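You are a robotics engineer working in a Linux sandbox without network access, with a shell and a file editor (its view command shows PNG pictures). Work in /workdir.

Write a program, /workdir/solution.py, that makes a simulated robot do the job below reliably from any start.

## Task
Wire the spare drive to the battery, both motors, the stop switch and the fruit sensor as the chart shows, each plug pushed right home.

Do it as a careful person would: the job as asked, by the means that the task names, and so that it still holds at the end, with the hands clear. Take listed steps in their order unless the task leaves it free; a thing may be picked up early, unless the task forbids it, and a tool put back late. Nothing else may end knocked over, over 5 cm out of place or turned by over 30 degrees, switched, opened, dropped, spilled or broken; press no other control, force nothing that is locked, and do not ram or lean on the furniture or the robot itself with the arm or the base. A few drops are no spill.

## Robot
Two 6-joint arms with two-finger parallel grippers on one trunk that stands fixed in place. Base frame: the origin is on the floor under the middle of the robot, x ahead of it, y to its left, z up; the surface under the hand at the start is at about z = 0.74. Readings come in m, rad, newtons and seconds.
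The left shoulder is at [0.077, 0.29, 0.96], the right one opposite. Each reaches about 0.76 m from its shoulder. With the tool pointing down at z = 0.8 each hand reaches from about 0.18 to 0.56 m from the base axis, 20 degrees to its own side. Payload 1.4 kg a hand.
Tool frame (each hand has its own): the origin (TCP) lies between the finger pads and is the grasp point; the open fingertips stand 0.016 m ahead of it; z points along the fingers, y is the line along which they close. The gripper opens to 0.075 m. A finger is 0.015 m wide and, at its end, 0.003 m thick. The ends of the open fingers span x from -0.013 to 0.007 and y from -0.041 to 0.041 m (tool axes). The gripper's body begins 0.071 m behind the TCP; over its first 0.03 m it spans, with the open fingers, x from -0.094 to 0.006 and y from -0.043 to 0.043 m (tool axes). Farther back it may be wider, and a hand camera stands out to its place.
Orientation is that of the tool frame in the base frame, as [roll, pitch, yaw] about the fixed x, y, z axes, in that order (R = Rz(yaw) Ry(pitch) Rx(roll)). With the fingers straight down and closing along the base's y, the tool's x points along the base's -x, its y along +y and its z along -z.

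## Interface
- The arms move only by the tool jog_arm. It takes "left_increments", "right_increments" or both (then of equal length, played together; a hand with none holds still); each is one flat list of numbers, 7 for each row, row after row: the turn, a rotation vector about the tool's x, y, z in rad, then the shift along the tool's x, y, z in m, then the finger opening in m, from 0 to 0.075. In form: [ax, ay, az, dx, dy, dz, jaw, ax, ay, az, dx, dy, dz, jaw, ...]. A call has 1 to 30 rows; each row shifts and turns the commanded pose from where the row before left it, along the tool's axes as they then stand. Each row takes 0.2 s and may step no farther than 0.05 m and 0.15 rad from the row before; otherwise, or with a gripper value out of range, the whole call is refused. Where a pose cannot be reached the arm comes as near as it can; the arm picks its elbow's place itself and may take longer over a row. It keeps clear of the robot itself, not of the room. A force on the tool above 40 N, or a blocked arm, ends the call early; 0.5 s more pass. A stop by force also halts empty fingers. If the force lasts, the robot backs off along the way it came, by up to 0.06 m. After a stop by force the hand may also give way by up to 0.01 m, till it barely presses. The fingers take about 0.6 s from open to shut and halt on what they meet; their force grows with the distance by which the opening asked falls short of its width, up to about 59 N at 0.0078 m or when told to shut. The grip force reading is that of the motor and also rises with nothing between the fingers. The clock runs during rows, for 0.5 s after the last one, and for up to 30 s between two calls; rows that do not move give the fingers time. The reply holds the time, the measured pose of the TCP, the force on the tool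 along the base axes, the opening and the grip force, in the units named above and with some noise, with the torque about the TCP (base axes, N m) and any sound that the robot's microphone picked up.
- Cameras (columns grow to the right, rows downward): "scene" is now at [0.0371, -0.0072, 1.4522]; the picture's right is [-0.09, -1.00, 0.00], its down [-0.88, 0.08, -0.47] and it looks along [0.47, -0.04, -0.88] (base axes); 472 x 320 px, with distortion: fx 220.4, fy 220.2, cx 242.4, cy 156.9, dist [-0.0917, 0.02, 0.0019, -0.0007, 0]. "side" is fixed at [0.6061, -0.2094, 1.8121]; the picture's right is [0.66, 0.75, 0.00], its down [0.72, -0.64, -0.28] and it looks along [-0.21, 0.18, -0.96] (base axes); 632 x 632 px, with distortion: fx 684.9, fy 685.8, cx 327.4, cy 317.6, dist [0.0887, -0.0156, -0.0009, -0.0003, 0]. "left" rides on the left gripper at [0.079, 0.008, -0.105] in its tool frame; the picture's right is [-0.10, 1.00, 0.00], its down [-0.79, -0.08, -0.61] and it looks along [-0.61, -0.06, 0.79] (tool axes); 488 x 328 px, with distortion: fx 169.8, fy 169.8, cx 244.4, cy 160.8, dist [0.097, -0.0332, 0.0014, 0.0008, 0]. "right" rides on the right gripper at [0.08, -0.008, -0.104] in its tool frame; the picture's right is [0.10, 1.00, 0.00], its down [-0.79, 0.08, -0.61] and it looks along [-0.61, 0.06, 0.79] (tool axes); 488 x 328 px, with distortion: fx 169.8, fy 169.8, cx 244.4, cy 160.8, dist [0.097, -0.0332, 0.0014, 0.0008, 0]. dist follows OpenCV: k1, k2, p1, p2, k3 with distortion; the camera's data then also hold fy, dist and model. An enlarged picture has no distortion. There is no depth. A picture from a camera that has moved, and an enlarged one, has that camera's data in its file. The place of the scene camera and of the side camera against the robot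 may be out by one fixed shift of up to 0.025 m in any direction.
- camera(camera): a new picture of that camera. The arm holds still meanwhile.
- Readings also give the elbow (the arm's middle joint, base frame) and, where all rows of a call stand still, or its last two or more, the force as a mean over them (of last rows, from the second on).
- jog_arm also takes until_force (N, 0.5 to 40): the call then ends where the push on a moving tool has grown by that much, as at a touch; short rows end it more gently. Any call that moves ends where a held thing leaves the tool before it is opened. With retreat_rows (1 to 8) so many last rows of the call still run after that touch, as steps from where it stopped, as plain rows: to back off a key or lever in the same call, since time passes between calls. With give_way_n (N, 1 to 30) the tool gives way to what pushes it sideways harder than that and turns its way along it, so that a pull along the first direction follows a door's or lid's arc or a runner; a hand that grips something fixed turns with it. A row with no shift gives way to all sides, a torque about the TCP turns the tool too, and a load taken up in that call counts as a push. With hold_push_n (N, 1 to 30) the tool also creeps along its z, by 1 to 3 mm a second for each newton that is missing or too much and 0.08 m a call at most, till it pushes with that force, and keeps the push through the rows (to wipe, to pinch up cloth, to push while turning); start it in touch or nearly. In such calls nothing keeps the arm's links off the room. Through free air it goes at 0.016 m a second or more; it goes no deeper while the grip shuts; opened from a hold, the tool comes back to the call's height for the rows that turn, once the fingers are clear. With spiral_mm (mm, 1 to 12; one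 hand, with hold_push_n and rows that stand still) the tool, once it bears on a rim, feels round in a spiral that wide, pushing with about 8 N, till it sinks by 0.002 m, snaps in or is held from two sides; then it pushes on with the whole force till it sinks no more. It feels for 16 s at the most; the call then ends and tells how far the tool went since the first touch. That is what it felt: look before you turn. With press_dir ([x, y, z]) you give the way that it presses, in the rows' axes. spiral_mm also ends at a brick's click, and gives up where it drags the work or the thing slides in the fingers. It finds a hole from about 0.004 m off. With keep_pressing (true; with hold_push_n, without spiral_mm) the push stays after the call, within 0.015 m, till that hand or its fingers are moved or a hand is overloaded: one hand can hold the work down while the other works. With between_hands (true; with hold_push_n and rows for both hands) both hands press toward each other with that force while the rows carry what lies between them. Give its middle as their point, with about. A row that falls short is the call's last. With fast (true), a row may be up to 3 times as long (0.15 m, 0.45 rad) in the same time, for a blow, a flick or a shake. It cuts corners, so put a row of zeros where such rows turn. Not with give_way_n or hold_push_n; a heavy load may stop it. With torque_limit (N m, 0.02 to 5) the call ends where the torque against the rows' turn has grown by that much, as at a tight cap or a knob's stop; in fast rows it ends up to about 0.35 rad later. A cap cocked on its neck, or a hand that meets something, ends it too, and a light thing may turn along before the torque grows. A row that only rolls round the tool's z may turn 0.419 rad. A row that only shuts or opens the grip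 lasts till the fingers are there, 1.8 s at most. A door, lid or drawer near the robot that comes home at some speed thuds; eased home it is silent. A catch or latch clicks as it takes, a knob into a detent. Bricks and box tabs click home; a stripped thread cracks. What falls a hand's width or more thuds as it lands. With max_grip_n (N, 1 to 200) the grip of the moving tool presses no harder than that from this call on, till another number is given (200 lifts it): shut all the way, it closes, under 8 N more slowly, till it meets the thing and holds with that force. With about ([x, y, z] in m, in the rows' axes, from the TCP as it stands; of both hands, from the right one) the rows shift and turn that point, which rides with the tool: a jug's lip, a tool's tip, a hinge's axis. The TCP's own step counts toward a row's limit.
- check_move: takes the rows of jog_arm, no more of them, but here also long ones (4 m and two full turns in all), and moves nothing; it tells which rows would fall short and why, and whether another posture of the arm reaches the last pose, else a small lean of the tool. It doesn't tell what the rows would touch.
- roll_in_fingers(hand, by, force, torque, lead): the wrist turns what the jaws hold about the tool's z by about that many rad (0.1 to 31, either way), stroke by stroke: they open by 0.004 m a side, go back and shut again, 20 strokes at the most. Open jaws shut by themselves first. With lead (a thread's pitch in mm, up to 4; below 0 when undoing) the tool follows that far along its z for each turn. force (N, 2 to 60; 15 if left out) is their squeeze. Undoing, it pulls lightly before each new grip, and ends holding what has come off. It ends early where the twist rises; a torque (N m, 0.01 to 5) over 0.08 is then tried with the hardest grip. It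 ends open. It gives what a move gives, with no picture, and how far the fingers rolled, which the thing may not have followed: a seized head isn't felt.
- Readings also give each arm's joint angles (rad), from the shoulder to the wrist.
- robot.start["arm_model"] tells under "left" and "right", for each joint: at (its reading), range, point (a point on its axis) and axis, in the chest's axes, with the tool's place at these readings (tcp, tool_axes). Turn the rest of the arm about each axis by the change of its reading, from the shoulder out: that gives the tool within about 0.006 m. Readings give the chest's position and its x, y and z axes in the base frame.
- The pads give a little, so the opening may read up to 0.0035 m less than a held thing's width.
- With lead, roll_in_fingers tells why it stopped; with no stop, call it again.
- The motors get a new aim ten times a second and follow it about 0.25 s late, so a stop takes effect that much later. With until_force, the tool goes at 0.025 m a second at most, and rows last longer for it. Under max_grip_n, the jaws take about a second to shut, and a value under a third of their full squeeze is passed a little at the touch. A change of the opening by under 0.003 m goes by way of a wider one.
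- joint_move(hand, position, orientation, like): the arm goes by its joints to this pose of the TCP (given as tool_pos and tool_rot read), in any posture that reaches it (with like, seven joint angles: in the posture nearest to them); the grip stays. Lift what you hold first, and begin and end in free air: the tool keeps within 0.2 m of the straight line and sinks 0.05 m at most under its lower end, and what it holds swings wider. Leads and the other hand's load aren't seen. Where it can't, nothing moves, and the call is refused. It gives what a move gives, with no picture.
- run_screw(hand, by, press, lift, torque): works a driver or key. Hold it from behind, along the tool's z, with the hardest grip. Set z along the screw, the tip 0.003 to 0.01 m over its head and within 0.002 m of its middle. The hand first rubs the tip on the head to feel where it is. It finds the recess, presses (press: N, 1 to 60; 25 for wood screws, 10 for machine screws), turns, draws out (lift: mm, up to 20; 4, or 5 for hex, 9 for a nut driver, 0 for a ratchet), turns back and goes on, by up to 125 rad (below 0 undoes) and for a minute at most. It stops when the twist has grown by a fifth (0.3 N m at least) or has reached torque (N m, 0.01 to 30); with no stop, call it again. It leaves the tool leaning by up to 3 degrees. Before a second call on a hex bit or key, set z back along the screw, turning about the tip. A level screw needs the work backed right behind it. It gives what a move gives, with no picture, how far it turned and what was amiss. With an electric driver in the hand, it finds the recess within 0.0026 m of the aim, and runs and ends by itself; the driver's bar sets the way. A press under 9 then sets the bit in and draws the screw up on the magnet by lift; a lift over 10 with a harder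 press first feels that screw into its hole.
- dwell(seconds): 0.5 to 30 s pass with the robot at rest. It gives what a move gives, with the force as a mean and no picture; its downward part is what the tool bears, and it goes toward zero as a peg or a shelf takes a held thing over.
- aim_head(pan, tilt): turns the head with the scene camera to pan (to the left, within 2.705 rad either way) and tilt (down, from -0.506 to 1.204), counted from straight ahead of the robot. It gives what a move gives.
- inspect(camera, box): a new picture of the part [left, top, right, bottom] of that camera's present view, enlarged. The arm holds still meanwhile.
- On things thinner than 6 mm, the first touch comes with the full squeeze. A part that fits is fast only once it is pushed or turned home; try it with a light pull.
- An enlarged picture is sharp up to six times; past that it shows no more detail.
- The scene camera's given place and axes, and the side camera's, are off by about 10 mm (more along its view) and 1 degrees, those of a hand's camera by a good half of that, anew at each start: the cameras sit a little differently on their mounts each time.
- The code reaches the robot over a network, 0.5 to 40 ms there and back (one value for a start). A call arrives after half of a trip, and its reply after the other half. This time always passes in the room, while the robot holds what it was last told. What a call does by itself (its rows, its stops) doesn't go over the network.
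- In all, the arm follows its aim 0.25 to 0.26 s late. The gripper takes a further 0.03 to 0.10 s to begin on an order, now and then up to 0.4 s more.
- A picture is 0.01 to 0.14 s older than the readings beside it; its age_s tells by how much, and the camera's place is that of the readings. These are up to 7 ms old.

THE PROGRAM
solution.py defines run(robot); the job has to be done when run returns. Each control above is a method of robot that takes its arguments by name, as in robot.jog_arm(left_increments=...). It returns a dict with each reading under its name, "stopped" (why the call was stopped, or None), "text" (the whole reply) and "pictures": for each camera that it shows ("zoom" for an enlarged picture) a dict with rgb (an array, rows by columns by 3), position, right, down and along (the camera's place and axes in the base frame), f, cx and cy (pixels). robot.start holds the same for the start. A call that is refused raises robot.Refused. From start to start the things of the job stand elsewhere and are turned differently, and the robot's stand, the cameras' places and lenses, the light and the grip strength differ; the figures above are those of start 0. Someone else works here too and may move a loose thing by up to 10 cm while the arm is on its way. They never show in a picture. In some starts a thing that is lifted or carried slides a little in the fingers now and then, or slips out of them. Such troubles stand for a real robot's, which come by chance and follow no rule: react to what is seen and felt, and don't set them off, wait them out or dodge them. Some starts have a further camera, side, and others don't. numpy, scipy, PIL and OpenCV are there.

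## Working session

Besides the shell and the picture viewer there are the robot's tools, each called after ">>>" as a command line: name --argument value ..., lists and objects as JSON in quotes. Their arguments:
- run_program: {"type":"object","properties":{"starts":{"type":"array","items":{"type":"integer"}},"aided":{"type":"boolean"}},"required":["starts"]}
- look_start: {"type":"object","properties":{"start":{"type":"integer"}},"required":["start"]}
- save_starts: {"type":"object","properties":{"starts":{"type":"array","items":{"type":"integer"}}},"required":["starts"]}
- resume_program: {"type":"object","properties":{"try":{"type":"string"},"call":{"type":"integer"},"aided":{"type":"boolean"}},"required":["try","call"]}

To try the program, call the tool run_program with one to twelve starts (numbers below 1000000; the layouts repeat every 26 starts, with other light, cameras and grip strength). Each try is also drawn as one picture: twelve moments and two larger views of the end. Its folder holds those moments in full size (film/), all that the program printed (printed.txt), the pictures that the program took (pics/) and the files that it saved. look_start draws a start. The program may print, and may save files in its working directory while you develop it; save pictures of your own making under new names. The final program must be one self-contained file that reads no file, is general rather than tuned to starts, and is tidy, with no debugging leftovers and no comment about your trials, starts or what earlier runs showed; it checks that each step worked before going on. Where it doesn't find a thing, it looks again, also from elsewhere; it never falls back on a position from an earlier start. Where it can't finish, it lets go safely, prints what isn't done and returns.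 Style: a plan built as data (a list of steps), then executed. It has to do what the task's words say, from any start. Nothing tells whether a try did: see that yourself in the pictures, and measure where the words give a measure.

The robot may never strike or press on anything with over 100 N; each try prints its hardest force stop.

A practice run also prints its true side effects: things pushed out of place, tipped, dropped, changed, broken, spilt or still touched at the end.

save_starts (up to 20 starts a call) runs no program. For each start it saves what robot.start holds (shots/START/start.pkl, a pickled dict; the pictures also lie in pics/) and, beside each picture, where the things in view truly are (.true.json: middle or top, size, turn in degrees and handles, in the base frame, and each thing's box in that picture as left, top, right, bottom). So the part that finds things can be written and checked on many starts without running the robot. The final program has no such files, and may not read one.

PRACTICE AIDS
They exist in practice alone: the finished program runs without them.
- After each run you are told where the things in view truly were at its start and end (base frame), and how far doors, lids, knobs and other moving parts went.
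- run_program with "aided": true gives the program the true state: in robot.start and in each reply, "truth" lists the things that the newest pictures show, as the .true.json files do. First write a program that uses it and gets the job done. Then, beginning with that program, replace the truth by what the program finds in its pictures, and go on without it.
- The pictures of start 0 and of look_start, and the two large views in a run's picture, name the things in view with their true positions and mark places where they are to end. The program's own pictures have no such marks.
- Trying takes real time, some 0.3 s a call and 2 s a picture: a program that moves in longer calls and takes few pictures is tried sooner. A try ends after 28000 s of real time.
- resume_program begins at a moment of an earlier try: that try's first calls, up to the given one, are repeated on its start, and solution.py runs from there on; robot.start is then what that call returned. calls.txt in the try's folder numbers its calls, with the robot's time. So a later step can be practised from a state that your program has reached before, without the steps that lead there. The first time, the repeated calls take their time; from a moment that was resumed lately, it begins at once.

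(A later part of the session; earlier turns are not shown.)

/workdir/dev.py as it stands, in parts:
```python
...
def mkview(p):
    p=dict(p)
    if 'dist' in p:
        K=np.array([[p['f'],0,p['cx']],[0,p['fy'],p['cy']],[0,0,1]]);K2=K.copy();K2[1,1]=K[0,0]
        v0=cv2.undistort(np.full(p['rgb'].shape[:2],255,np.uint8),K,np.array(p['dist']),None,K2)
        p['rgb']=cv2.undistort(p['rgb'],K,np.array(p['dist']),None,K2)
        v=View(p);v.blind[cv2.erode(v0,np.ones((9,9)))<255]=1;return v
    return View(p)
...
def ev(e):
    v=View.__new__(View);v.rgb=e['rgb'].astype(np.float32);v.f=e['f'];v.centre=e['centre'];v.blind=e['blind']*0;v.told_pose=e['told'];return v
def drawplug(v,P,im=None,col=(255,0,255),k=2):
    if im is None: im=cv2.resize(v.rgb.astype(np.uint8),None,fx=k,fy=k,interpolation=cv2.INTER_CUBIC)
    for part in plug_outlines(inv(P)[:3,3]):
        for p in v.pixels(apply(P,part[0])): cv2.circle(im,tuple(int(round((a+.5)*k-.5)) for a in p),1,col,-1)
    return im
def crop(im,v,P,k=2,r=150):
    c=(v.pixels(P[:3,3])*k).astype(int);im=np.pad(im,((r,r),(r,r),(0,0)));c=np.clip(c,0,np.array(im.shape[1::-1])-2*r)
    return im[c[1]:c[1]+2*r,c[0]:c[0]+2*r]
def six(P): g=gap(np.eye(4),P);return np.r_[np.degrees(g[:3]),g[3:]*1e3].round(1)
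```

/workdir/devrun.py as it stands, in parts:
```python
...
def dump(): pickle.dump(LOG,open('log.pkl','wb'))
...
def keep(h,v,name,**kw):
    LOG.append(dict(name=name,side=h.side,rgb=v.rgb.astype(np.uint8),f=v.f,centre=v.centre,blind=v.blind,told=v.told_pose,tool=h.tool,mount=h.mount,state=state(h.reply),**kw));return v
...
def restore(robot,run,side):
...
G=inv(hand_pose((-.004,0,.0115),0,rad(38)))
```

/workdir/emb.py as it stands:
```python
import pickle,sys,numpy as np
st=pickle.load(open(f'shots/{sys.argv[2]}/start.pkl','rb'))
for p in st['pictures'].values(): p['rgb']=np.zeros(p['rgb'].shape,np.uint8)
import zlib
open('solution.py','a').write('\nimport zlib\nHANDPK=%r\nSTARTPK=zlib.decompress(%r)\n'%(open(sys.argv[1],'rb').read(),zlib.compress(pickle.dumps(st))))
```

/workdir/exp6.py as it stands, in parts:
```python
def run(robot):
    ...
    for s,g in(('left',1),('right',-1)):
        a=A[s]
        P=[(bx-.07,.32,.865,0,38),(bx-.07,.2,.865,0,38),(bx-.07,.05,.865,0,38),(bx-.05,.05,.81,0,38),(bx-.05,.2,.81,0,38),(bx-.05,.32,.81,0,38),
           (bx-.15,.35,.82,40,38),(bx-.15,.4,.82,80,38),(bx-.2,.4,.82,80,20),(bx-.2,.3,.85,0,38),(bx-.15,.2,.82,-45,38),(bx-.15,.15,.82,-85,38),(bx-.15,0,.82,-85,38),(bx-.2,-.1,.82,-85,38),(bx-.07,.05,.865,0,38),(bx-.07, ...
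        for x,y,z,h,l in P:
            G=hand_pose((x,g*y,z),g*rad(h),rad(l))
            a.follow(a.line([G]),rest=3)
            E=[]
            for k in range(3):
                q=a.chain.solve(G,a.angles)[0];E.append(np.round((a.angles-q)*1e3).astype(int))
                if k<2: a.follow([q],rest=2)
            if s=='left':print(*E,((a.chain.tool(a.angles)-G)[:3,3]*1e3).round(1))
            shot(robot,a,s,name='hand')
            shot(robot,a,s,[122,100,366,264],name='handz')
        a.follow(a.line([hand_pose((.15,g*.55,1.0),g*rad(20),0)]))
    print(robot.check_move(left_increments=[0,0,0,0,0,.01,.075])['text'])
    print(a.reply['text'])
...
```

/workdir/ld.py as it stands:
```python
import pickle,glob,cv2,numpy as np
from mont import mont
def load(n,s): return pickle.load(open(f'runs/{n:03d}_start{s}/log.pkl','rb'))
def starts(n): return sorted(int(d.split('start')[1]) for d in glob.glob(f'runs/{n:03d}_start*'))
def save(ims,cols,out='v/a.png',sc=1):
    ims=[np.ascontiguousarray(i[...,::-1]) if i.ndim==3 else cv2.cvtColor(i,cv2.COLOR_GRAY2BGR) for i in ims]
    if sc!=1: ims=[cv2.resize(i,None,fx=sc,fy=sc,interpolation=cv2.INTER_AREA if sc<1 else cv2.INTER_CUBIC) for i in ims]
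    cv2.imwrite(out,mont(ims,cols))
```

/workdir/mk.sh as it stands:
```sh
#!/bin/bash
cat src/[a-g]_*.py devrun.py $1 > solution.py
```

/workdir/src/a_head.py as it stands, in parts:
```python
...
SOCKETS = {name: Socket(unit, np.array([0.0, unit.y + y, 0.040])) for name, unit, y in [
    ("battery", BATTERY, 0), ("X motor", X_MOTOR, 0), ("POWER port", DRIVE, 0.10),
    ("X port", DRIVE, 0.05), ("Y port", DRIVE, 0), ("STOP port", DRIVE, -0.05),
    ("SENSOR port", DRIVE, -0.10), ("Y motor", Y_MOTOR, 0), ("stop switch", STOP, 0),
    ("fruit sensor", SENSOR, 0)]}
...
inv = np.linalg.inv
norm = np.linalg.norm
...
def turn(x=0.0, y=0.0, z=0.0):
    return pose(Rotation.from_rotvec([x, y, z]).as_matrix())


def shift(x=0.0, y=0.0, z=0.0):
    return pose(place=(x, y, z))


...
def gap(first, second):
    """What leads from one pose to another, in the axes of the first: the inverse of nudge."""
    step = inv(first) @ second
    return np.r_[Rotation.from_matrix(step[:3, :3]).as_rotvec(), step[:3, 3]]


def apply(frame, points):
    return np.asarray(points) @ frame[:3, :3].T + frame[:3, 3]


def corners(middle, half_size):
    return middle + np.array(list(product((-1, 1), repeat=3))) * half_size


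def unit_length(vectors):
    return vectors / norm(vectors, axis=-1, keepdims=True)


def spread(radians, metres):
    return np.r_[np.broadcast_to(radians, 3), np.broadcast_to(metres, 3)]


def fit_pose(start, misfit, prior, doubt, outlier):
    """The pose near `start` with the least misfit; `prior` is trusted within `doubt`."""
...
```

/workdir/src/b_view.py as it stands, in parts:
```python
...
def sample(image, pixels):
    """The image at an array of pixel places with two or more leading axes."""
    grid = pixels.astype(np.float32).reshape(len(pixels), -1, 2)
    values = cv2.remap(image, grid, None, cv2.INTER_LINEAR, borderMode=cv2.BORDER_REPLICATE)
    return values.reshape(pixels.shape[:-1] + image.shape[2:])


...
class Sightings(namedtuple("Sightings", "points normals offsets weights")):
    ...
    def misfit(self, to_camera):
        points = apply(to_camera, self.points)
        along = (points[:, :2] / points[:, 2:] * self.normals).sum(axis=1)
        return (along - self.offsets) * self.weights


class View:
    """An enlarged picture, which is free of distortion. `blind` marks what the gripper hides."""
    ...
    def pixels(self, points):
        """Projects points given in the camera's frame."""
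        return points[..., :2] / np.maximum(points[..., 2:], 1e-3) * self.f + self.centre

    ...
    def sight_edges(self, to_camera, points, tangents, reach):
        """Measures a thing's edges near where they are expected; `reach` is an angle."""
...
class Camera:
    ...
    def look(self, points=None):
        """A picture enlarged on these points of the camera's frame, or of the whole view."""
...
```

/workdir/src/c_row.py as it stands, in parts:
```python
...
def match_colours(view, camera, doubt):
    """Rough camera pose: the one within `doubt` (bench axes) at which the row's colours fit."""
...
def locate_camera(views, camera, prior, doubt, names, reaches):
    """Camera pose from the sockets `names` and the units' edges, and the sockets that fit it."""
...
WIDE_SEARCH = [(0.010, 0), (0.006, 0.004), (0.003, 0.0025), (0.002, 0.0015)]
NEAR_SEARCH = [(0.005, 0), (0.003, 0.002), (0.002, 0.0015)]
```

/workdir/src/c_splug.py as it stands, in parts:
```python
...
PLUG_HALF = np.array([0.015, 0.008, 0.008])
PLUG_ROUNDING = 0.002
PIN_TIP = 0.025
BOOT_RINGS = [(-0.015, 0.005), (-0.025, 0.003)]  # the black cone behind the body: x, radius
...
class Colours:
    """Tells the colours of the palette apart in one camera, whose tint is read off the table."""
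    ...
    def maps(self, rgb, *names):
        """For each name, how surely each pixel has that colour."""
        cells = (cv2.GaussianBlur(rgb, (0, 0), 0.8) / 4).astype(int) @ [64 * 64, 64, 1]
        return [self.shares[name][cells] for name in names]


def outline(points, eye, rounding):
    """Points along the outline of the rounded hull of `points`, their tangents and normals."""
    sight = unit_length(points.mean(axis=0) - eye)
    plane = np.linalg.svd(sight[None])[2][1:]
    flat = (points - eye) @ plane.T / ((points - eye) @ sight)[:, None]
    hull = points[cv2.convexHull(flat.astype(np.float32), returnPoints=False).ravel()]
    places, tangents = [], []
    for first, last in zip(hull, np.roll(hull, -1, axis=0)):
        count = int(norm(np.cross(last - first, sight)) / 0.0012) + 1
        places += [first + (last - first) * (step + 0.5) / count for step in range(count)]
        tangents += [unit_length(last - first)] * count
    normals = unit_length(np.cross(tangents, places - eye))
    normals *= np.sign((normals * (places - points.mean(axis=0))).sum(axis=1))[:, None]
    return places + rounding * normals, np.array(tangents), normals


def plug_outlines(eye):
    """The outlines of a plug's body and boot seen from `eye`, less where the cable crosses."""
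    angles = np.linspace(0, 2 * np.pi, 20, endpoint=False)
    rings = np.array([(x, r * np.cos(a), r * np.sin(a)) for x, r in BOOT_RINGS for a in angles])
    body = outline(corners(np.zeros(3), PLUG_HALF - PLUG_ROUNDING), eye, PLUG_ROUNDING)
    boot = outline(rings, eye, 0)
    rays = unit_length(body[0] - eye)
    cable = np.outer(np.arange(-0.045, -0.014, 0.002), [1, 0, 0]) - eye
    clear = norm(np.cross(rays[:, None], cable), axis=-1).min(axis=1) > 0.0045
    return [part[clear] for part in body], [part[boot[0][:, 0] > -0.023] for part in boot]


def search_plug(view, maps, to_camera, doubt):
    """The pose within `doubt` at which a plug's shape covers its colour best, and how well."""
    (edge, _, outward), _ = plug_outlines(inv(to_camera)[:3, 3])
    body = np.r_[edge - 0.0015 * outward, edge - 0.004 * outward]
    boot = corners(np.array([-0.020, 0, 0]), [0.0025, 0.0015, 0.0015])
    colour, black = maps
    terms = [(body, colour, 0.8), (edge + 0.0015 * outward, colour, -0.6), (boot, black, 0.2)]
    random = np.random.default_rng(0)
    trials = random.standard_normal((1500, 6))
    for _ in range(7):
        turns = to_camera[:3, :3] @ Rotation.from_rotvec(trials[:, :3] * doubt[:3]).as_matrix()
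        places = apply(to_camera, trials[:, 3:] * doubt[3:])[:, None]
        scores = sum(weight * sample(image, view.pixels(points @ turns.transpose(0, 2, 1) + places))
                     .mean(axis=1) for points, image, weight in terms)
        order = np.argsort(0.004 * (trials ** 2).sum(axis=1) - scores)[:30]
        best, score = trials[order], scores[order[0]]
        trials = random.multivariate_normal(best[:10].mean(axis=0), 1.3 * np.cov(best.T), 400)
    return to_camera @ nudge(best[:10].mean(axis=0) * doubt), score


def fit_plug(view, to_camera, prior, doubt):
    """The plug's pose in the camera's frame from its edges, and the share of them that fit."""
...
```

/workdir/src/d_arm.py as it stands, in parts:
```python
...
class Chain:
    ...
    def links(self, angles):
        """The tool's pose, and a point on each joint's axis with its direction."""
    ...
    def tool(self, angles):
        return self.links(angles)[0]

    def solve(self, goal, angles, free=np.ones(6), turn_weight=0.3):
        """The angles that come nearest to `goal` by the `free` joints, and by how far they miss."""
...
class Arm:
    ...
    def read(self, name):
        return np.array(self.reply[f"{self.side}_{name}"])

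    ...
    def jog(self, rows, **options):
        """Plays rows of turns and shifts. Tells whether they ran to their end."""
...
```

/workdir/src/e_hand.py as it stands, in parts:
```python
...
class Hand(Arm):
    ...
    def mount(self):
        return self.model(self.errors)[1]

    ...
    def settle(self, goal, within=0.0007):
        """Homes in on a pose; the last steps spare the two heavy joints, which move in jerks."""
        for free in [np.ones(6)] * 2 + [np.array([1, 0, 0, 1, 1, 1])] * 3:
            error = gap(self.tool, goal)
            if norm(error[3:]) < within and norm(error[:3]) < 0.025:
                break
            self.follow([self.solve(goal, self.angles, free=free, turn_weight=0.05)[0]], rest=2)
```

View /workdir/v/a.png

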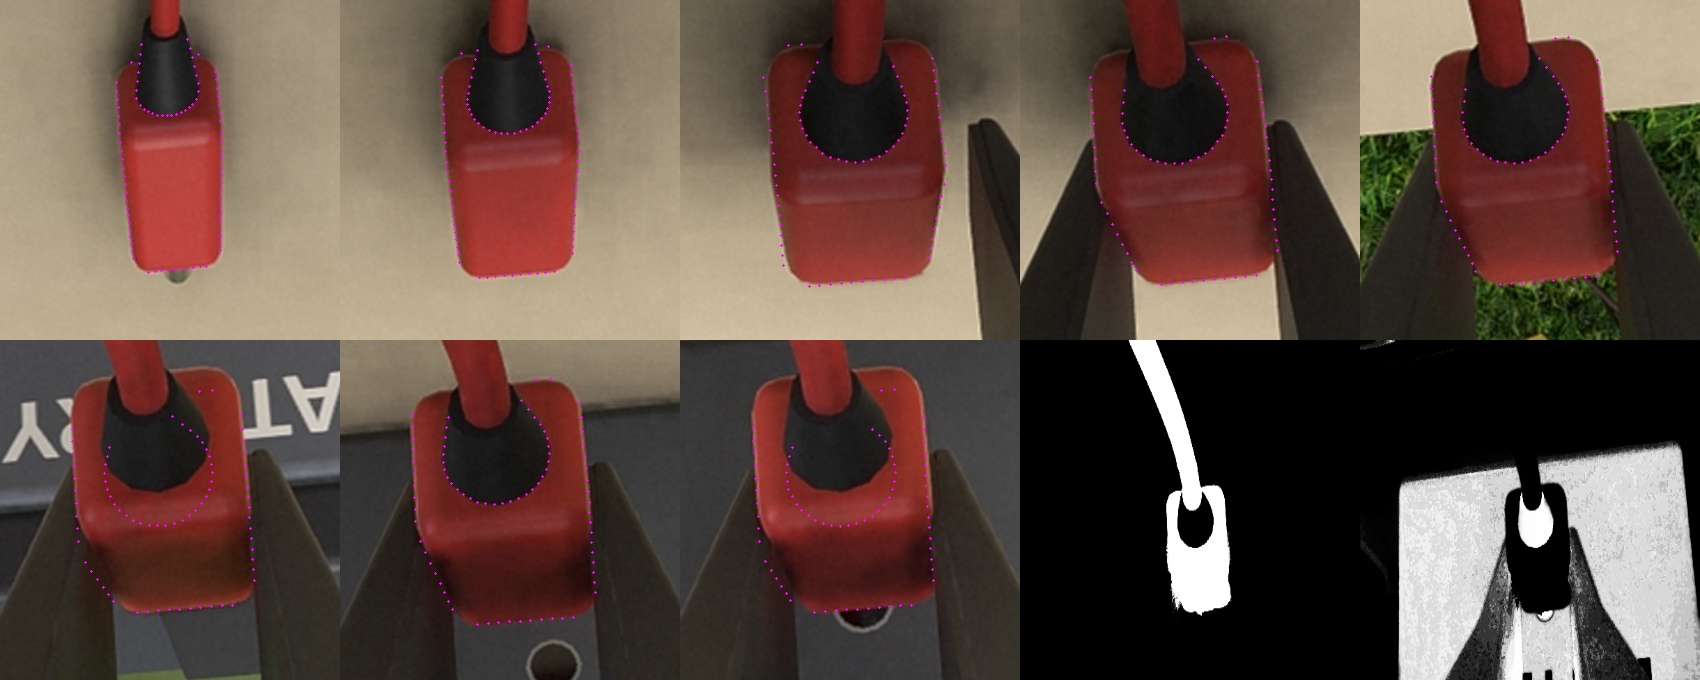

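```bash
cd /workdir && python3 - <<'E'
s=open('src/c_splug.py').read()
a=s.index("def outline(");b=s.index("    random = np.random.default_rng(0)\n    trials = random.standard_normal((1500")
s=s[:a]+'''def outline(points, eye, rounding):
    """Points along the outline of the rounded hull of `points`, their tangents and normals."""
    sight = unit_length(points.mean(axis=0) - eye)
    plane = np.linalg.svd(sight[None])[2][1:]
    flat = (points - eye) @ plane.T / ((points - eye) @ sight)[:, None]
    hull = points[cv2.convexHull(flat.astype(np.float32), returnPoints=False).ravel()]
    sides = np.roll(hull, -1, axis=0) - hull
    outward = unit_length(np.cross(sides, hull - eye))
    outward *= np.sign((outward * (hull - points.mean(axis=0))).sum(axis=1))[:, None]
    places, normals = [], []
    for first, side, normal, before in zip(hull, sides, outward, np.roll(outward, 1, axis=0)):
        count = int(norm(np.cross(side, sight)) / 0.001) + 1
        places += [first + side * (step + 0.5) / count for step in range(count)]
        normals += [normal] * count
        if rounding:
            places.append(first)
            normals.append(unit_length(normal + before))
    places = places + rounding * np.array(normals)
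    return places, unit_length(np.cross(normals, places - eye)), np.array(normals)


def plug_outlines(eye):
    """The outlines of a plug's body and boot seen from `eye`, less where the cable crosses."""
    angles = np.linspace(0, 2 * np.pi, 20, endpoint=False)
    rings = np.array([(x, r * np.cos(a), r * np.sin(a)) for x, r in BOOT_RINGS for a in angles])
    body = outline(corners(np.zeros(3), PLUG_HALF - PLUG_ROUNDING), eye, PLUG_ROUNDING)
    boot = outline(rings, eye, 0)
    along = np.arange(-0.04, -0.0149, 0.001)
    radii = np.interp(along, *np.transpose(BOOT_RINGS[::-1])) + 0.0005
    off_axis = np.cross(unit_length(body[0] - eye)[:, None], np.outer(along, [1, 0, 0]) - eye)
    clear = (norm(off_axis, axis=-1) > radii).all(axis=1)
    return [part[clear] for part in body], [part[boot[0][:, 0] > -0.023] for part in boot]


def search_plug(view, maps, to_camera, doubt):
    """The pose within `doubt` at which a plug's shape covers its colour best, and how well."""
    (body, _, outward), (boot, _, off_boot) = plug_outlines(inv(to_camera)[:3, 3])
    colour, black = maps
    terms = [(body - 0.001 * outward, colour, 0.5), (body * [0.7, 0.4, 0.4], colour, 0.2),
             (body + 0.001 * outward, colour, -0.5),
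             (boot - 0.001 * off_boot, black, 0.3), (boot + 0.001 * off_boot, black, -0.2)]
'''+s[b:]
open('src/c_splug.py','w').write(s)
E
cat > t5.py <<'E'
from dev import *
import dev
L=load(10,0);e=L[0]
col=Colours(ev(e),e['tool']@e['mount'])
E=[e for e in L if e['name'] in('hoverz','nearz','atz')]
def setd(x):
    dev.PLUG_HALF[:]=x[0],x[1],x[1];dev.PLUG_ROUNDING=x[2];dev.BOOT_RINGS[:]=[(-x[0],x[3]),(-x[0]-.01,x[4])]
for a,w,r,b,b2 in [(15,8,2,5,3),(15,7.5,2,5,3),(15,7.75,2,4.8,3),(14,7.5,2,4.7,3),(14.5,7.5,2,4.8,2.8),(15,8,2.5,5,3),(15,8,1.5,5,3),(15,8,2,4.8,3),(15,8,2,5.2,3),(15,8,2,5,2.7),(15,8,2,5,3.3),(15.5,8,2,5,3),(14.5,8,2,5,3)]:
    setd(np.array([a,w,r,b,b2])*1e-3);o=[]
    for e in E+[x for x in L if x['name'] in('farz','closez')]:
        v=ev(e);C=e['tool']@e['mount'];g=inv(C)@e['P']
        d=np.array([.05,.05,.1,.008,.008,.003])
        P,sc=search_plug(v,col.maps(v.rgb,'red','black'),g,d)
        for k in range(2):P,sh=fit_plug(v,P,g,d*5)
        pts,tan,_=map(np.concatenate,zip(*plug_outlines(inv(P)[:3,3])))
        m=v.sight_edges(P,pts,tan,.0006/.15).misfit(P)*.8
        o.append('%s %.2f'%(six(inv(g)@P)[[1,3,5]],np.mean(np.minimum(abs(m),1.5))))
    print(a,w,r,b,b2,*o)
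E
python3 t5.py
```

```text
15 8 2 5 3 [-1.1  7.9 -7. ] 0.22 [-0.6  6.6 -4.8] 0.27 [-0.5  5.9 -3. ] 0.30 [-0.   4.7 -2.6] 0.56 [ 0.1  4.  -2.4] 0.61
15 7.5 2 5 3 [1.4 0.8 0.1] 0.40 [ 0.4  0.3 -0.7] 0.59 [-0.2 -0.2 -0.6] 0.72 [-0.3  0.7 -1. ] 0.60 [-0.  -0.6 -0.5] 0.67
15 7.75 2 4.8 3 [ 0.9  3.8 -2.9] 0.23 [ 0.5  2.9 -2.4] 0.32 [ 0.2  2.1 -1.5] 0.35 [ 0.6  1.  -1.1] 0.55 [ 0.8  0.1 -0.9] 0.59
14 7.5 2 4.7 3 [-1.6 -0.2  1.4] 0.20 [-0.9 -1.5  0.5] 0.25 [-0.6 -2.   0.1] 0.32 [-0.3 -2.9  0.4] 0.50 [-0.  -4.2  0.8] 0.55
14.5 7.5 2 4.8 2.8 [ 0.3 -0.2  1.2] 0.21 [-0.1 -0.8 -0. ] 0.30 [-0.3 -1.4 -0.2] 0.35 [-0.  -1.9 -0. ] 0.49 [ 0.1 -2.9  0.3] 0.53
15 8 2.5 5 3 [-1.4  7.3 -6.1] 0.17 [-0.8  5.8 -4.2] 0.19 [-0.6  5.2 -2.7] 0.26 [-0.1  3.5 -2.1] 0.46 [-0.   2.9 -2. ] 0.50
15 8 1.5 5 3 [-0.8  8.5 -7.7] 0.27 [-0.3  7.1 -5.3] 0.33 [-0.3  6.8 -3.4] 0.42 [ 0.   5.8 -3.1] 0.66 [ 0.1  5.  -2.8] 0.71
15 8 2 4.8 3 [-0.5  7.7 -6.7] 0.29 [-0.1  6.3 -4.6] 0.37 [ 0.   5.9 -2.9] 0.52 [ 0.6  3.6 -2.2] 0.69 [ 0.8  2.8 -1.9] 0.72
15 8 2 5.2 3 [-1.8  8.4 -7.4] 0.23 [-1.3  7.3 -5.3] 0.31 [-1.   6.7 -3.3] 0.40 [-0.7  6.  -3.1] 0.50 [-0.7  5.4 -3. ] 0.55
15 8 2 5 2.7 [-1.   7.7 -6.7] 0.26 [-0.7  6.5 -4.8] 0.33 [-0.5  5.8 -3. ] 0.35 [-0.   4.5 -2.6] 0.59 [ 0.1  3.9 -2.4] 0.65
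15 8 2 5 3.3 [-1.2  8.2 -7.2] 0.20 [-0.7  6.9 -5. ] 0.28 [-0.5  6.2 -3. ] 0.32 [-0.   4.8 -2.7] 0.52 [ 0.1  4.3 -2.5] 0.60
15.5 8 2 5 3 [ 0.9  7.9 -7.1] 0.23 [ 0.5  7.  -5.2] 0.33 [ 0.1  6.4 -3.1] 0.34 [ 0.6  5.1 -2.8] 0.54 [ 0.7  4.4 -2.5] 0.60
14.5 8 2 5 3 [-3.1  7.3 -6.3] 0.20 [-1.8  6.  -4.5] 0.22 [-1.2  5.7 -2.9] 0.34 [-0.6  4.  -2.4] 0.55 [-0.5  3.4 -2.2] 0.61
```

```bash
cd /workdir && cat > t5.py <<'E'
from dev import *
import dev
from scipy.optimize import minimize
L=load(10,0);e=L[0]
col=Colours(ev(e),e['tool']@e['mount'])
E=[e for e in L if e['name'] in('hoverz','nearz','atz')]
V=[ev(e) for e in E]
def setd(x):
    x=x*1e-3;dev.PLUG_HALF[:]=x[0],x[1],x[2];dev.PLUG_ROUNDING=x[3];dev.BOOT_RINGS[:]=[(-x[0],x[4]),(-.025,x[5])]
x0=np.array([14.3,7.6,7.6,2.5,4.8,3]);setd(x0);Ps=[]
for e,v in zip(E,V):
    g=inv(e['tool']@e['mount'])@e['P'];d=np.array([.05,.05,.1,.008,.008,.003])
    Ps.append(fit_plug(v,search_plug(v,col.maps(v.rgb,'red','black'),g,d)[0],g,d*5)[0])
def cost(x,show=False):
    setd(x);c=0
    for e,v,P in zip(E,V,Ps):
        C=e['tool']@e['mount'];w=C@P;g=inv(C)@shift(*w[:2,3],.008)@turn(z=np.arctan2(w[1,0],w[0,0]))
        pts,tan,_=map(np.concatenate,zip(*plug_outlines(inv(P)[:3,3])))
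        seen=v.sight_edges(P,pts,tan,.0008/.15);d=np.array([.01,.006,.1,.01,.01,.0004])
        Q=fit_pose(P,seen.misfit,g,d,1);m=seen.misfit(Q)
        c+=np.mean(np.log1p(m**2))*100+((gap(g,Q)/d)**2).sum()
        if show: print(six(C@Q),np.mean(abs(m)))
    return c
r=minimize(cost,x0,method='Powell',options=dict(maxfev=500,xtol=.02),bounds=[(v-1.2,v+1.2) for v in x0]);print(r.x,r.fun,cost(x0));cost(r.x,True)
save([crop(drawplug(v,fit_plug(v,P,P,spread(.1,.01))[0],k=4),v,P,k=4,r=300) for v,P in zip(V,Ps)],3)
E
python3 t5.py
```

```text
[15.1357  7.9525  7.9738  2.7833  4.9709  3.0241] 52.69883414033141 255.6523150707235
[   0.2   -0.    87.3 -194.9  360.9    7.6] 0.2520912845582957
[   0.5    0.    87.2 -194.3  360.5    8.2] 0.28133341443537796
[   0.6    0.    86.3 -193.2  359.9    9.5] 0.3263060476442699
```

View /workdir/v/a.png

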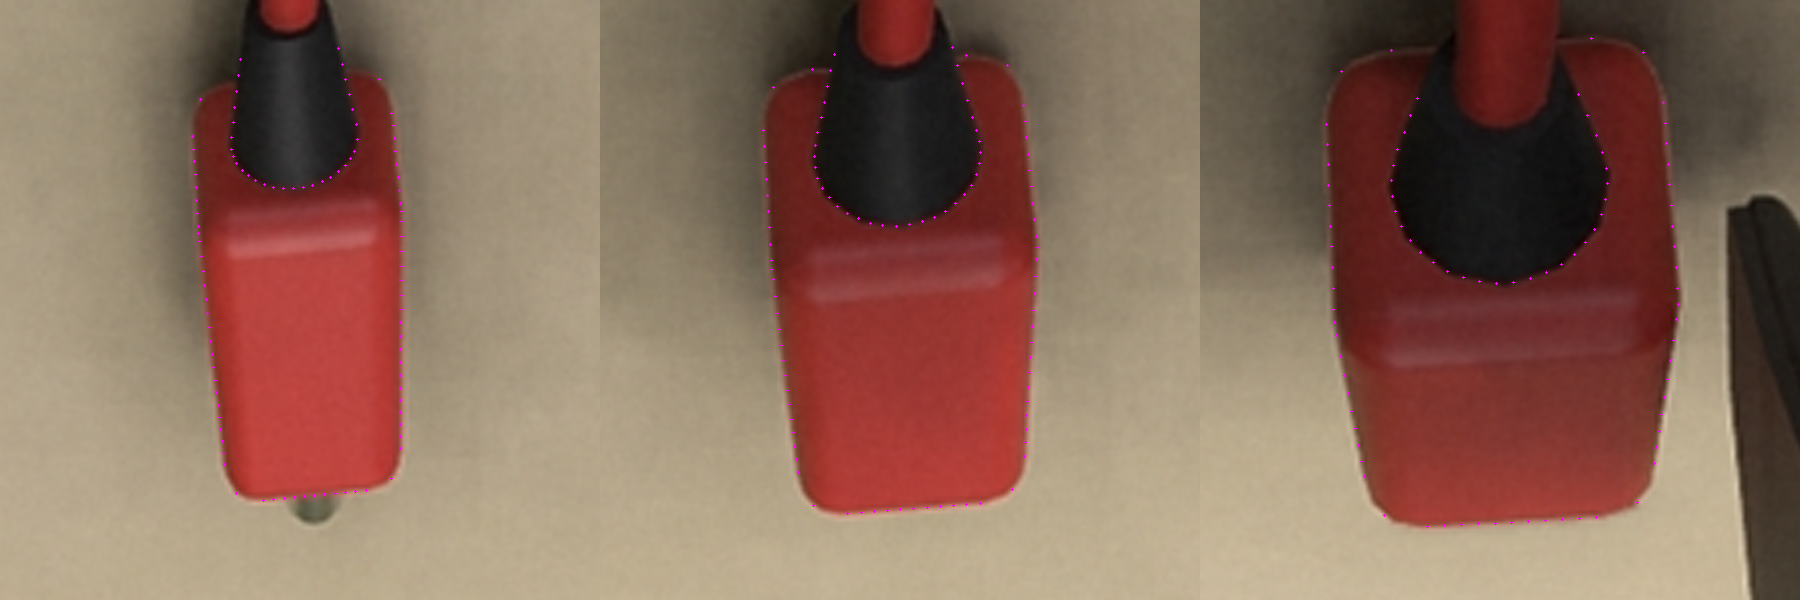

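```bash
cd /workdir && cat > q.py <<'E'
from dev import *
import dev
L=load(10,0);e=L[0]
col=Colours(ev(e),e['tool']@e['mount'])
for r in(.002,.0028):
  dev.PLUG_ROUNDING=r
  for e in L:
    if not e['name'].endswith('z'):continue
    v=ev(e);C=e['tool']@e['mount'];g=inv(C)@e['P'];d=np.array([.05,.05,.1,.008,.008,.003])
    P,sc=search_plug(v,col.maps(v.rgb,'red','black'),g,d)
    P2,sh=fit_plug(v,P,g,d*5)
    print(e['name'],six(C@g),round(sc,2),round(sh,2),six(C@P),six(C@P2))
E
python3 q.py
```

```text
hoverz [  -0.     0.    87.2 -184.4  355.2   11.8] 0.97 0.98 [   0.8    1.    88.  -195.   359.8    8.8] [   1.3   -0.4   87.3 -194.9  363.6    4.9]
nearz [  -0.     0.    87.2 -184.4  355.2   11.8] 0.97 0.99 [   1.5    2.9   88.2 -194.6  358.6    9.5] [   1.     0.    87.2 -194.3  362.2    7. ]
atz [  -0.    -0.    87.2 -184.4  355.2   11.8] 0.94 0.97 [   1.1    4.7   87.7 -193.9  359.     9.7] [   1.1    0.4   86.3 -193.2  361.5    8.9]
shutz [   0.    -0.    87.2 -184.4  355.2   11.8] 0.95 0.97 [  -0.3    0.7   88.7 -185.7  357.9   10.6] [  -0.2   -0.7   88.5 -185.6  361.     9.1]
liftedz [   0.4   -0.4   87.1 -184.5  355.6  112.5] 0.94 0.94 [  -0.3    0.6   88.3 -184.5  357.5  111.4] [   0.6   -0.5   88.  -184.1  360.3  110. ]
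farz [  0.1  -0.1  -0.6 -89.6 319.6 111. ] 0.92 0.93 [  0.8   1.   -0.1 -89.  319.6 110.3] [  1.1  -0.1  -0.1 -85.1 319.3 108.5]
midz [ -0.1  -0.5  -0.5 -58.6 319.6  38.5] 0.93 0.93 [  0.7   0.3  -0.3 -57.6 319.5  37.6] [  1.   -0.3   0.  -54.1 319.3  35.9]
closez [  0.1  -0.4   0.3 -34.4 321.4  39.7] 0.93 0.92 [  1.8   0.5   0.1 -33.1 321.2  38.7] [  1.   -0.3   0.7 -30.5 321.3  37.3]
hoverz [  -0.     0.    87.2 -184.4  355.2   11.8] 0.98 1.0 [   0.5    0.4   88.1 -195.   357.4   11.5] [   1.6   -0.8   87.3 -194.9  362.5    6.2]
nearz [  -0.     0.    87.2 -184.4  355.2   11.8] 0.98 1.0 [   1.2    1.    87.7 -194.7  357.4   10.7] [   1.5   -0.2   87.2 -194.4  361.2    7.8]
atz [  -0.    -0.    87.2 -184.4  355.2   11.8] 0.94 1.0 [   1.4    3.8   87.2 -193.9  355.    11.3] [   1.4    0.4   86.4 -193.3  360.1    9.4]
shutz [   0.    -0.    87.2 -184.4  355.2   11.8] 0.95 1.0 [   0.3    0.7   88.2 -185.8  356.8   11.2] [  -0.2   -0.9   88.3 -185.7  359.4    9.8]
liftedz [   0.4   -0.4   87.1 -184.5  355.6  112.5] 0.95 0.98 [   0.8   -0.    87.4 -184.2  358.   111.5] [   0.2   -0.9   87.8 -184.3  358.3  110.8]
farz [  0.1  -0.1  -0.6 -89.6 319.6 111. ] 0.93 0.96 [  0.9   1.1  -0.9 -91.  319.6 111.1] [  1.   -0.3  -0.2 -86.4 319.4 109.1]
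midz [ -0.1  -0.5  -0.5 -58.6 319.6  38.5] 0.94 0.97 [  1.3  -0.2  -0.5 -57.9 319.4  37.9] [  0.4  -0.4  -0.1 -56.  319.4  36.7]
closez [  0.1  -0.4   0.3 -34.4 321.4  39.7] 0.94 0.94 [  2.3   0.1  -0.4 -34.3 321.2  39.2] [  0.4  -0.4   0.6 -32.3 321.4  38. ]
```

```bash
cd /workdir && sed -i 's/^PLUG_ROUNDING = 0.002$/PLUG_ROUNDING = 0.0028/' src/c_splug.py && cat > exp8.py <<'E'
K=np.array([80,80,80,10,10,10.])
def run(robot):
    h=restore(robot,10,'left');col=Colours(h.look(),h.tool@h.mount)
    S=shift(*SOCKETS['battery'].place);held=[G]
    def see(name):
        v=keep(h,h.camera.look(apply(inv(h.mount)@G,corners(np.zeros(3),[.03,.02,.015]))),name)
        g=inv(h.mount)@held[0];d=np.array([.05,.05,.05,.003,.003,.003])
        P,sc=search_plug(v,col.maps(v.rgb,'red','black'),g,d);P,sh=fit_plug(v,P,g,d)
        held[0]=h.mount@P
        c=h.tool@h.mount
        vs=[h.look(),h.look(corners(np.array([0,.32,.035]),[0,.08,.04]))]
        c,n=locate_camera(vs,c,c,spread(.02,.005),SOCKETS,NEAR_SEARCH);t=inv(S)@c@P@shift(.025)
        m=inv(S)@h.tool@held[0]@shift(.025)
        print(' ',name,'tip',(t[:3,3]*1e3).round(1),np.degrees(gap(np.eye(4),t)[:3]).round(1),'model',(m[:3,3]*1e3).round(1),h.read('ft_force'),h.reply['stopped'] or '',*[l for l in h.reply['text'].split('\n') if 'sound' in l or 'click' in l])
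        return S@t
    def press(q,F,n=4):
        t,p,a=h.chain.links(q);tip=apply(t@held[0],[.025,0,0])
        c=q+np.cross(a,tip-p)@np.array([F,0,0])/K;c0=h.angles+h.lead
        cs=[h.chain.tool(c0+(c-c0)*k/n) for k in range(n+1)]
        if h.jog([gap(x,y) for x,y in zip(cs,cs[1:])]+[np.zeros(6)]*2): h.lead=c-h.angles
    for dy,dz in((0,0),):
        print(dy,dz)
        for k in range(2):
            t=see('pre')
            g=h.tool@held[0]@shift(.025)@inv(t)@S@shift(-.002,dy*1e-3,dz*1e-3)@inv(held[0]@shift(.025))
            h.settle(g,.0005)
        t=see('aligned')
        for F,x in((2,.001),(4,.004),(6,.008),(8,.01),(9,.01)):
            g=h.tool@held[0]@shift(.025)@inv(t)@S@shift(x,dy*1e-3,dz*1e-3)@inv(held[0]@shift(.025))
            press(h.solve(g,h.angles)[0],F);t=see(F)
        press(h.angles,0);see('rest')
        for F in(-3,-6,-8):
            press(h.angles,F);see(F)
    dump()
E
./mk.sh exp8.py; python3 emb.py runs/010_start0/hand.pkl 0
```

```text
(no output)
```

>>> resume_program --try "runs/010_start0" --call 95

```text
start 0: the program ran to its end; ended at 111 s after 54 calls; force stops 0; side effects: red lead a is still touched; picture: runs/015_start0/film.png
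truly, at the start (base frame, m): red lead middle [0.282, 0.125, 0.743]; red plug middle [0.293, 0.357, 0.748], turned 135.0 degrees; red plug middle [0.271, -0.108, 0.748], turned 51.0 degrees; blue lead middle [0.432, -0.202, 0.743]; blue plug middle [0.451, 0.03, 0.748], turned 39.0 degrees; blue plug middle [0.414, -0.434, 0.748], turned 119.0 degrees; yellow lead middle [0.285, -0.085, 0.743]; yellow plug middle [0.304, 0.147, 0.748], turned 105.0 degrees; yellow plug middle [0.266, -0.317, 0.748], turned 143.0 degrees; white lead middle [0.363, -0.215, 0.743]; white plug middle [0.366, 0.018, 0.748], turned 82.0 degrees; white plug middle [0.36, -0.448, 0.748], turned 51.0 degrees; green lead middle [0.422, 0.232, 0.743]; green plug middle [0.439, 0.465, 0.748], turned 60.0 degrees; green plug middle [0.404, 0.0, 0.748], turned 64.0 degrees
truly, at the end (base frame, m): red lead middle [0.321, 0.176, 0.751]; red plug middle [0.465, 0.32, 0.78], turned -84.0 degrees; red plug middle [0.271, -0.044, 0.748], turned 143.0 degrees; blue lead middle [0.432, -0.202, 0.743]; blue plug middle [0.451, 0.03, 0.748], turned 39.0 degrees; blue plug middle [0.414, -0.434, 0.748], turned 119.0 degrees; yellow lead middle [0.285, -0.085, 0.743]; yellow plug middle [0.304, 0.147, 0.748], turned 65.0 degrees; yellow plug middle [0.266, -0.317, 0.748], turned 120.0 degrees; white lead middle [0.363, -0.215, 0.743]; white plug middle [0.366, 0.018, 0.748], turned 82.0 degrees; white plug middle [0.36, -0.448, 0.748], turned 51.0 degrees; green lead middle [0.422, 0.232, 0.743]; green plug middle [0.439, 0.465, 0.748], turned 60.0 degrees; green plug middle [0.404, 0.0, 0.748], turned 64.0 degrees
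0 0
  pre tip [-7.1  1.7 -1.6] [ 0.1 -0.6  0.4] model [-7.5  1.6 -1.8] [ 1.2  0.3 -1. ] 
  pre tip [-0.2  2.4  1. ] [ 0.4 -0.7  0.2] model [-0.3  2.1  1.2] [ 1.5 -0.7 -1. ] 
  aligned tip [-1.9 -1.   0.2] [-0.   0.  -0.6] model [-2.  -0.9  0.2] [-0.7 -0.6 -1.2] 
  2 tip [ 1.7 -0.7  2.7] [-0.  -0.4 -0.5] model [ 1.6 -1.5  2.5] [-4.3  1.1  0.4] 
  4 tip [ 1.8 -0.7  2.6] [ 0.1 -0.4 -0.6] model [ 2.6 -2.6  2.8] [-7.   0.2  0.3] 
  6 tip [ 4.  0. -0.] [ 0.2 -0.1 -0.4] model [ 5.2 -2.   0.8] [-8.7  0.2 -1.4] 
  8 tip [ 5.4  0.1 -0.1] [ 0.1 -0.1 -0.4] model [ 7.6 -2.1  1.1] [-10.6   0.4   0.6] 
  9 tip [ 5.9  0.1 -0.1] [ 0.2 -0.2 -0.4] model [ 8.1 -2.   1.2] [-13.3  -0.6   0.6] 
  rest tip [ 5.9  0.1 -0.1] [ 0.2 -0.1 -0.4] model [ 6.  -1.6 -0.3] [-2.9 -1.1  2.8] 
  -3 tip [ 5.9  0.1 -0.1] [ 0.2 -0.1 -0.4] model [ 5.  -1.1 -1.2] [ 0.  -1.8  3.4] 
  -6 tip [ 5.9  0.1 -0.1] [ 0.2 -0.  -0.4] model [ 3.8 -1.7 -1.8] [2.4 0.6 3.9] 
  -8 tip [ 4.5 -0.1 -1.6] [-0.3  0.1 -0.8] model [ 2.1 -1.7 -2.8] [4.4 1.  4.2]
```

```bash
cd /workdir && python3 - <<'E'
s=open('exp8.py').read()
s=s.replace("""    def press(q,F,n=4):""","""    def press(q,F,n=4,**kw):""").replace("[np.zeros(6)]*2): h.lead","[np.zeros(6)]*2,**kw): h.lead")
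s=s[:s.index("        press(h.angles,0);see('rest')")]+'''        q=h.solve(g,h.angles)[0]
        for F in(11,13,15,18,21):
            press(q,F,hold_push_n=F,press_dir=[float(x) for x in G[:3,0]],keep_pressing=True);t=see(F)
        print(h.reply['text'])
    dump()
'''
s=s.replace("for k in range(2):","for k in range(3):")
open('exp8.py','w').write(s)
E
./mk.sh exp8.py; python3 emb.py runs/010_start0/hand.pkl 0
```

```text
(no output)
```

>>> resume_program --try "runs/010_start0" --call 95

```text
start 0: the program crashed; ended at 121 s after 66 calls; force stops 0; side effects: red lead a is still touched; picture: runs/016_start0/film.png
truly, at the start (base frame, m): red lead middle [0.282, 0.125, 0.743]; red plug middle [0.293, 0.357, 0.748], turned 135.0 degrees; red plug middle [0.271, -0.108, 0.748], turned 51.0 degrees; blue lead middle [0.432, -0.202, 0.743]; blue plug middle [0.451, 0.03, 0.748], turned 39.0 degrees; blue plug middle [0.414, -0.434, 0.748], turned 119.0 degrees; yellow lead middle [0.285, -0.085, 0.743]; yellow plug middle [0.304, 0.147, 0.748], turned 105.0 degrees; yellow plug middle [0.266, -0.317, 0.748], turned 143.0 degrees; white lead middle [0.363, -0.215, 0.743]; white plug middle [0.366, 0.018, 0.748], turned 82.0 degrees; white plug middle [0.36, -0.448, 0.748], turned 51.0 degrees; green lead middle [0.422, 0.232, 0.743]; green plug middle [0.439, 0.465, 0.748], turned 60.0 degrees; green plug middle [0.404, 0.0, 0.748], turned 64.0 degrees
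truly, at the end (base frame, m): red lead middle [0.323, 0.176, 0.753]; red plug middle [0.469, 0.32, 0.781], turned -158.0 degrees; red plug middle [0.271, -0.043, 0.748], turned 132.0 degrees; blue lead middle [0.432, -0.202, 0.743]; blue plug middle [0.451, 0.03, 0.748], turned 39.0 degrees; blue plug middle [0.414, -0.434, 0.748], turned 119.0 degrees; yellow lead middle [0.285, -0.085, 0.743]; yellow plug middle [0.305, 0.147, 0.748], turned 88.0 degrees; yellow plug middle [0.266, -0.317, 0.748], turned 121.0 degrees; white lead middle [0.363, -0.215, 0.743]; white plug middle [0.366, 0.018, 0.748], turned 82.0 degrees; white plug middle [0.36, -0.448, 0.748], turned 51.0 degrees; green lead middle [0.422, 0.232, 0.743]; green plug middle [0.439, 0.465, 0.748], turned 60.0 degrees; green plug middle [0.404, 0.0, 0.748], turned 64.0 degrees
0 0
  pre tip [-7.1  1.7 -1.6] [ 0.1 -0.6  0.4] model [-7.5  1.6 -1.8] [ 1.2  0.3 -1. ] 
  pre tip [0.3 0.8 0.8] [-0.  -0.9  0.1] model [-0.3 -0.2  0.1] [-0.2 -0.7  0.7] 
  pre tip [-1.5 -2.6 -0.4] [-0.  -0.2 -0.9] model [-1.7 -2.2 -0.5] [ 1.6  0.1 -0.9] 
  aligned tip [-2.4 -0.4 -0.6] [ 0.2 -0.7 -0. ] model [-2.5  0.3 -0.5] [ 1.9  0.5 -1.9] 
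  2 tip [ 1.8 -0.1  2.4] [ 0.1 -0.6  0.1] model [ 1.8 -0.1  2.3] [-3.8  0.2 -0.5] 
  4 tip [2.  0.  2.5] [ 0.  -0.6  0.1] model [ 2.9 -1.   3. ] [-6.5  0.  -0.7] 
  6 tip [ 3.9  0.1 -0. ] [0.2 0.4 0. ] model [ 5.3 -0.8  0.9] [-8.  -1.6 -0.8] 
  8 tip [ 4.6  0.1 -0.1] [ 0.3  0.5 -0.1] model [ 6.8 -1.4  1.4] [-9.  -0.3 -0.6] 
  9 tip [ 5.2  0.1 -0. ] [ 0.2  0.4 -0. ] model [ 7.6 -1.1  1.6] [-9.7 -0.8  0. ] 
  11 tip [ 9.7  0.1 -0.1] [-0.   0.7 -0.1] model [12.8 -0.8  2. ] [-13.1  -0.4   0.1] 
  13 tip [10.7  0.1 -0.2] [-0.1  1.8 -0. ] model [14.7 -1.2  2.2] [-19.6  -0.8   1. ] 
  15 tip [10.6  0.1 -0.3] [ 0.   2.3 -0.1] model [11.8 -1.3  0.2] [-2.1 -0.1  2.8] stopped in row 6 (left hand): the arm was blocked; the commanded pose is now the measured one
  18 tip [10.4  0.1 -0.4] [-0.   2.9 -0. ] model [12.  -1.5  0.3] [-1.8 -0.1  1.7] stopped in row 6 (left hand): the arm was blocked; the commanded pose is now the measured one
Traceback (most recent call last):
  File "solution.py", line 769, in run
    press(q,F,hold_push_n=F,press_dir=[float(x) for x in G[:3,0]],keep_pressing=True);t=see(F)
    ~~~~~^^^^^^^^^^^^^^^^^^^^^^^^^^^^^^^^^^^^^^^^^^^^^^^^^^^^^^^^^^^^^^^^^^^^^^^^^^^^
  File "solution.py", line 756, in press
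    if h.jog([gap(x,y) for x,y in zip(cs,cs[1:])]+[np.zeros(6)]*2,**kw): h.lead=c-h.angles
       ~~~~~^^^^^^^^^^^^^^^^^^^^^^^^^^^^^^^^^^^^^^^^^^^^^^^^^^^^^^^^^^^
  File "solution.py", line 540, in jog
    self.take_in(self.robot.jog_arm(**{f"{self.side}_increments": flat}, **options))
                 ~~~~~~~~~~~~~~~~~~^^^^^^^^^^^^^^^^^^^^^^^^^^^^^^^^^^^^^^^^^^^^^^^^
Refused: row 1 steps farther than a row can; nothing moved
```

```bash
cd /workdir && cat > q.py <<'E'
from dev import *
L=load(8,0);ims=[e['pic']['rgb'] for e in L if e['name']=='side']
ims=[cv2.resize(i,None,fx=1.3,fy=1.3) for i in ims]
for s in starts(6):
    L=load(6,s)
    w=mkview([e for e in L if e['name']=='wide'][0]['pic'])
    T0=shift(-.53,0,-.74)@w.told_pose
    T=match_colours(w,T0,np.array([.005,.005,.02,.04,.07,.01]))
    vs=[View(e['pic']) for e in L if e['name']=='row']
    T,n=locate_camera(vs,T,T0,spread(.03,1),SOCKETS,WIDE_SEARCH)
    X,Y=np.meshgrid(np.arange(.2,-.35,-.0025),np.arange(.8,-.8,-.0025),indexing='ij')
    im=sample(w.rgb,w.pixels(apply(inv(T),np.dstack([X,Y,X*0]))))
    ims.append(im.astype(np.uint8))
    m=Colours(w,T).maps(im,'table')[0]>.5
    r=np.nonzero(m[:,100:540].mean(1)>.4)[0];c=np.nonzero(m[100:170].mean(0)>.5)[0];print(s,X[r.max(),0],Y[0,c.min()],Y[0,c.max()])
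save(ims,3)
E
python3 q.py
```

```text
0 -0.29750000000000043 0.6050000000000042 -0.7749999999999664
3 -0.29500000000000043 0.6050000000000042 -0.6024999999999701
5 -0.34750000000000053 0.6050000000000042 -0.7724999999999664
12 -0.3450000000000005 0.6050000000000042 -0.7724999999999664
14 -0.34750000000000053 0.8 -0.7774999999999663
17 -0.34750000000000053 0.6050000000000042 -0.7774999999999663
```

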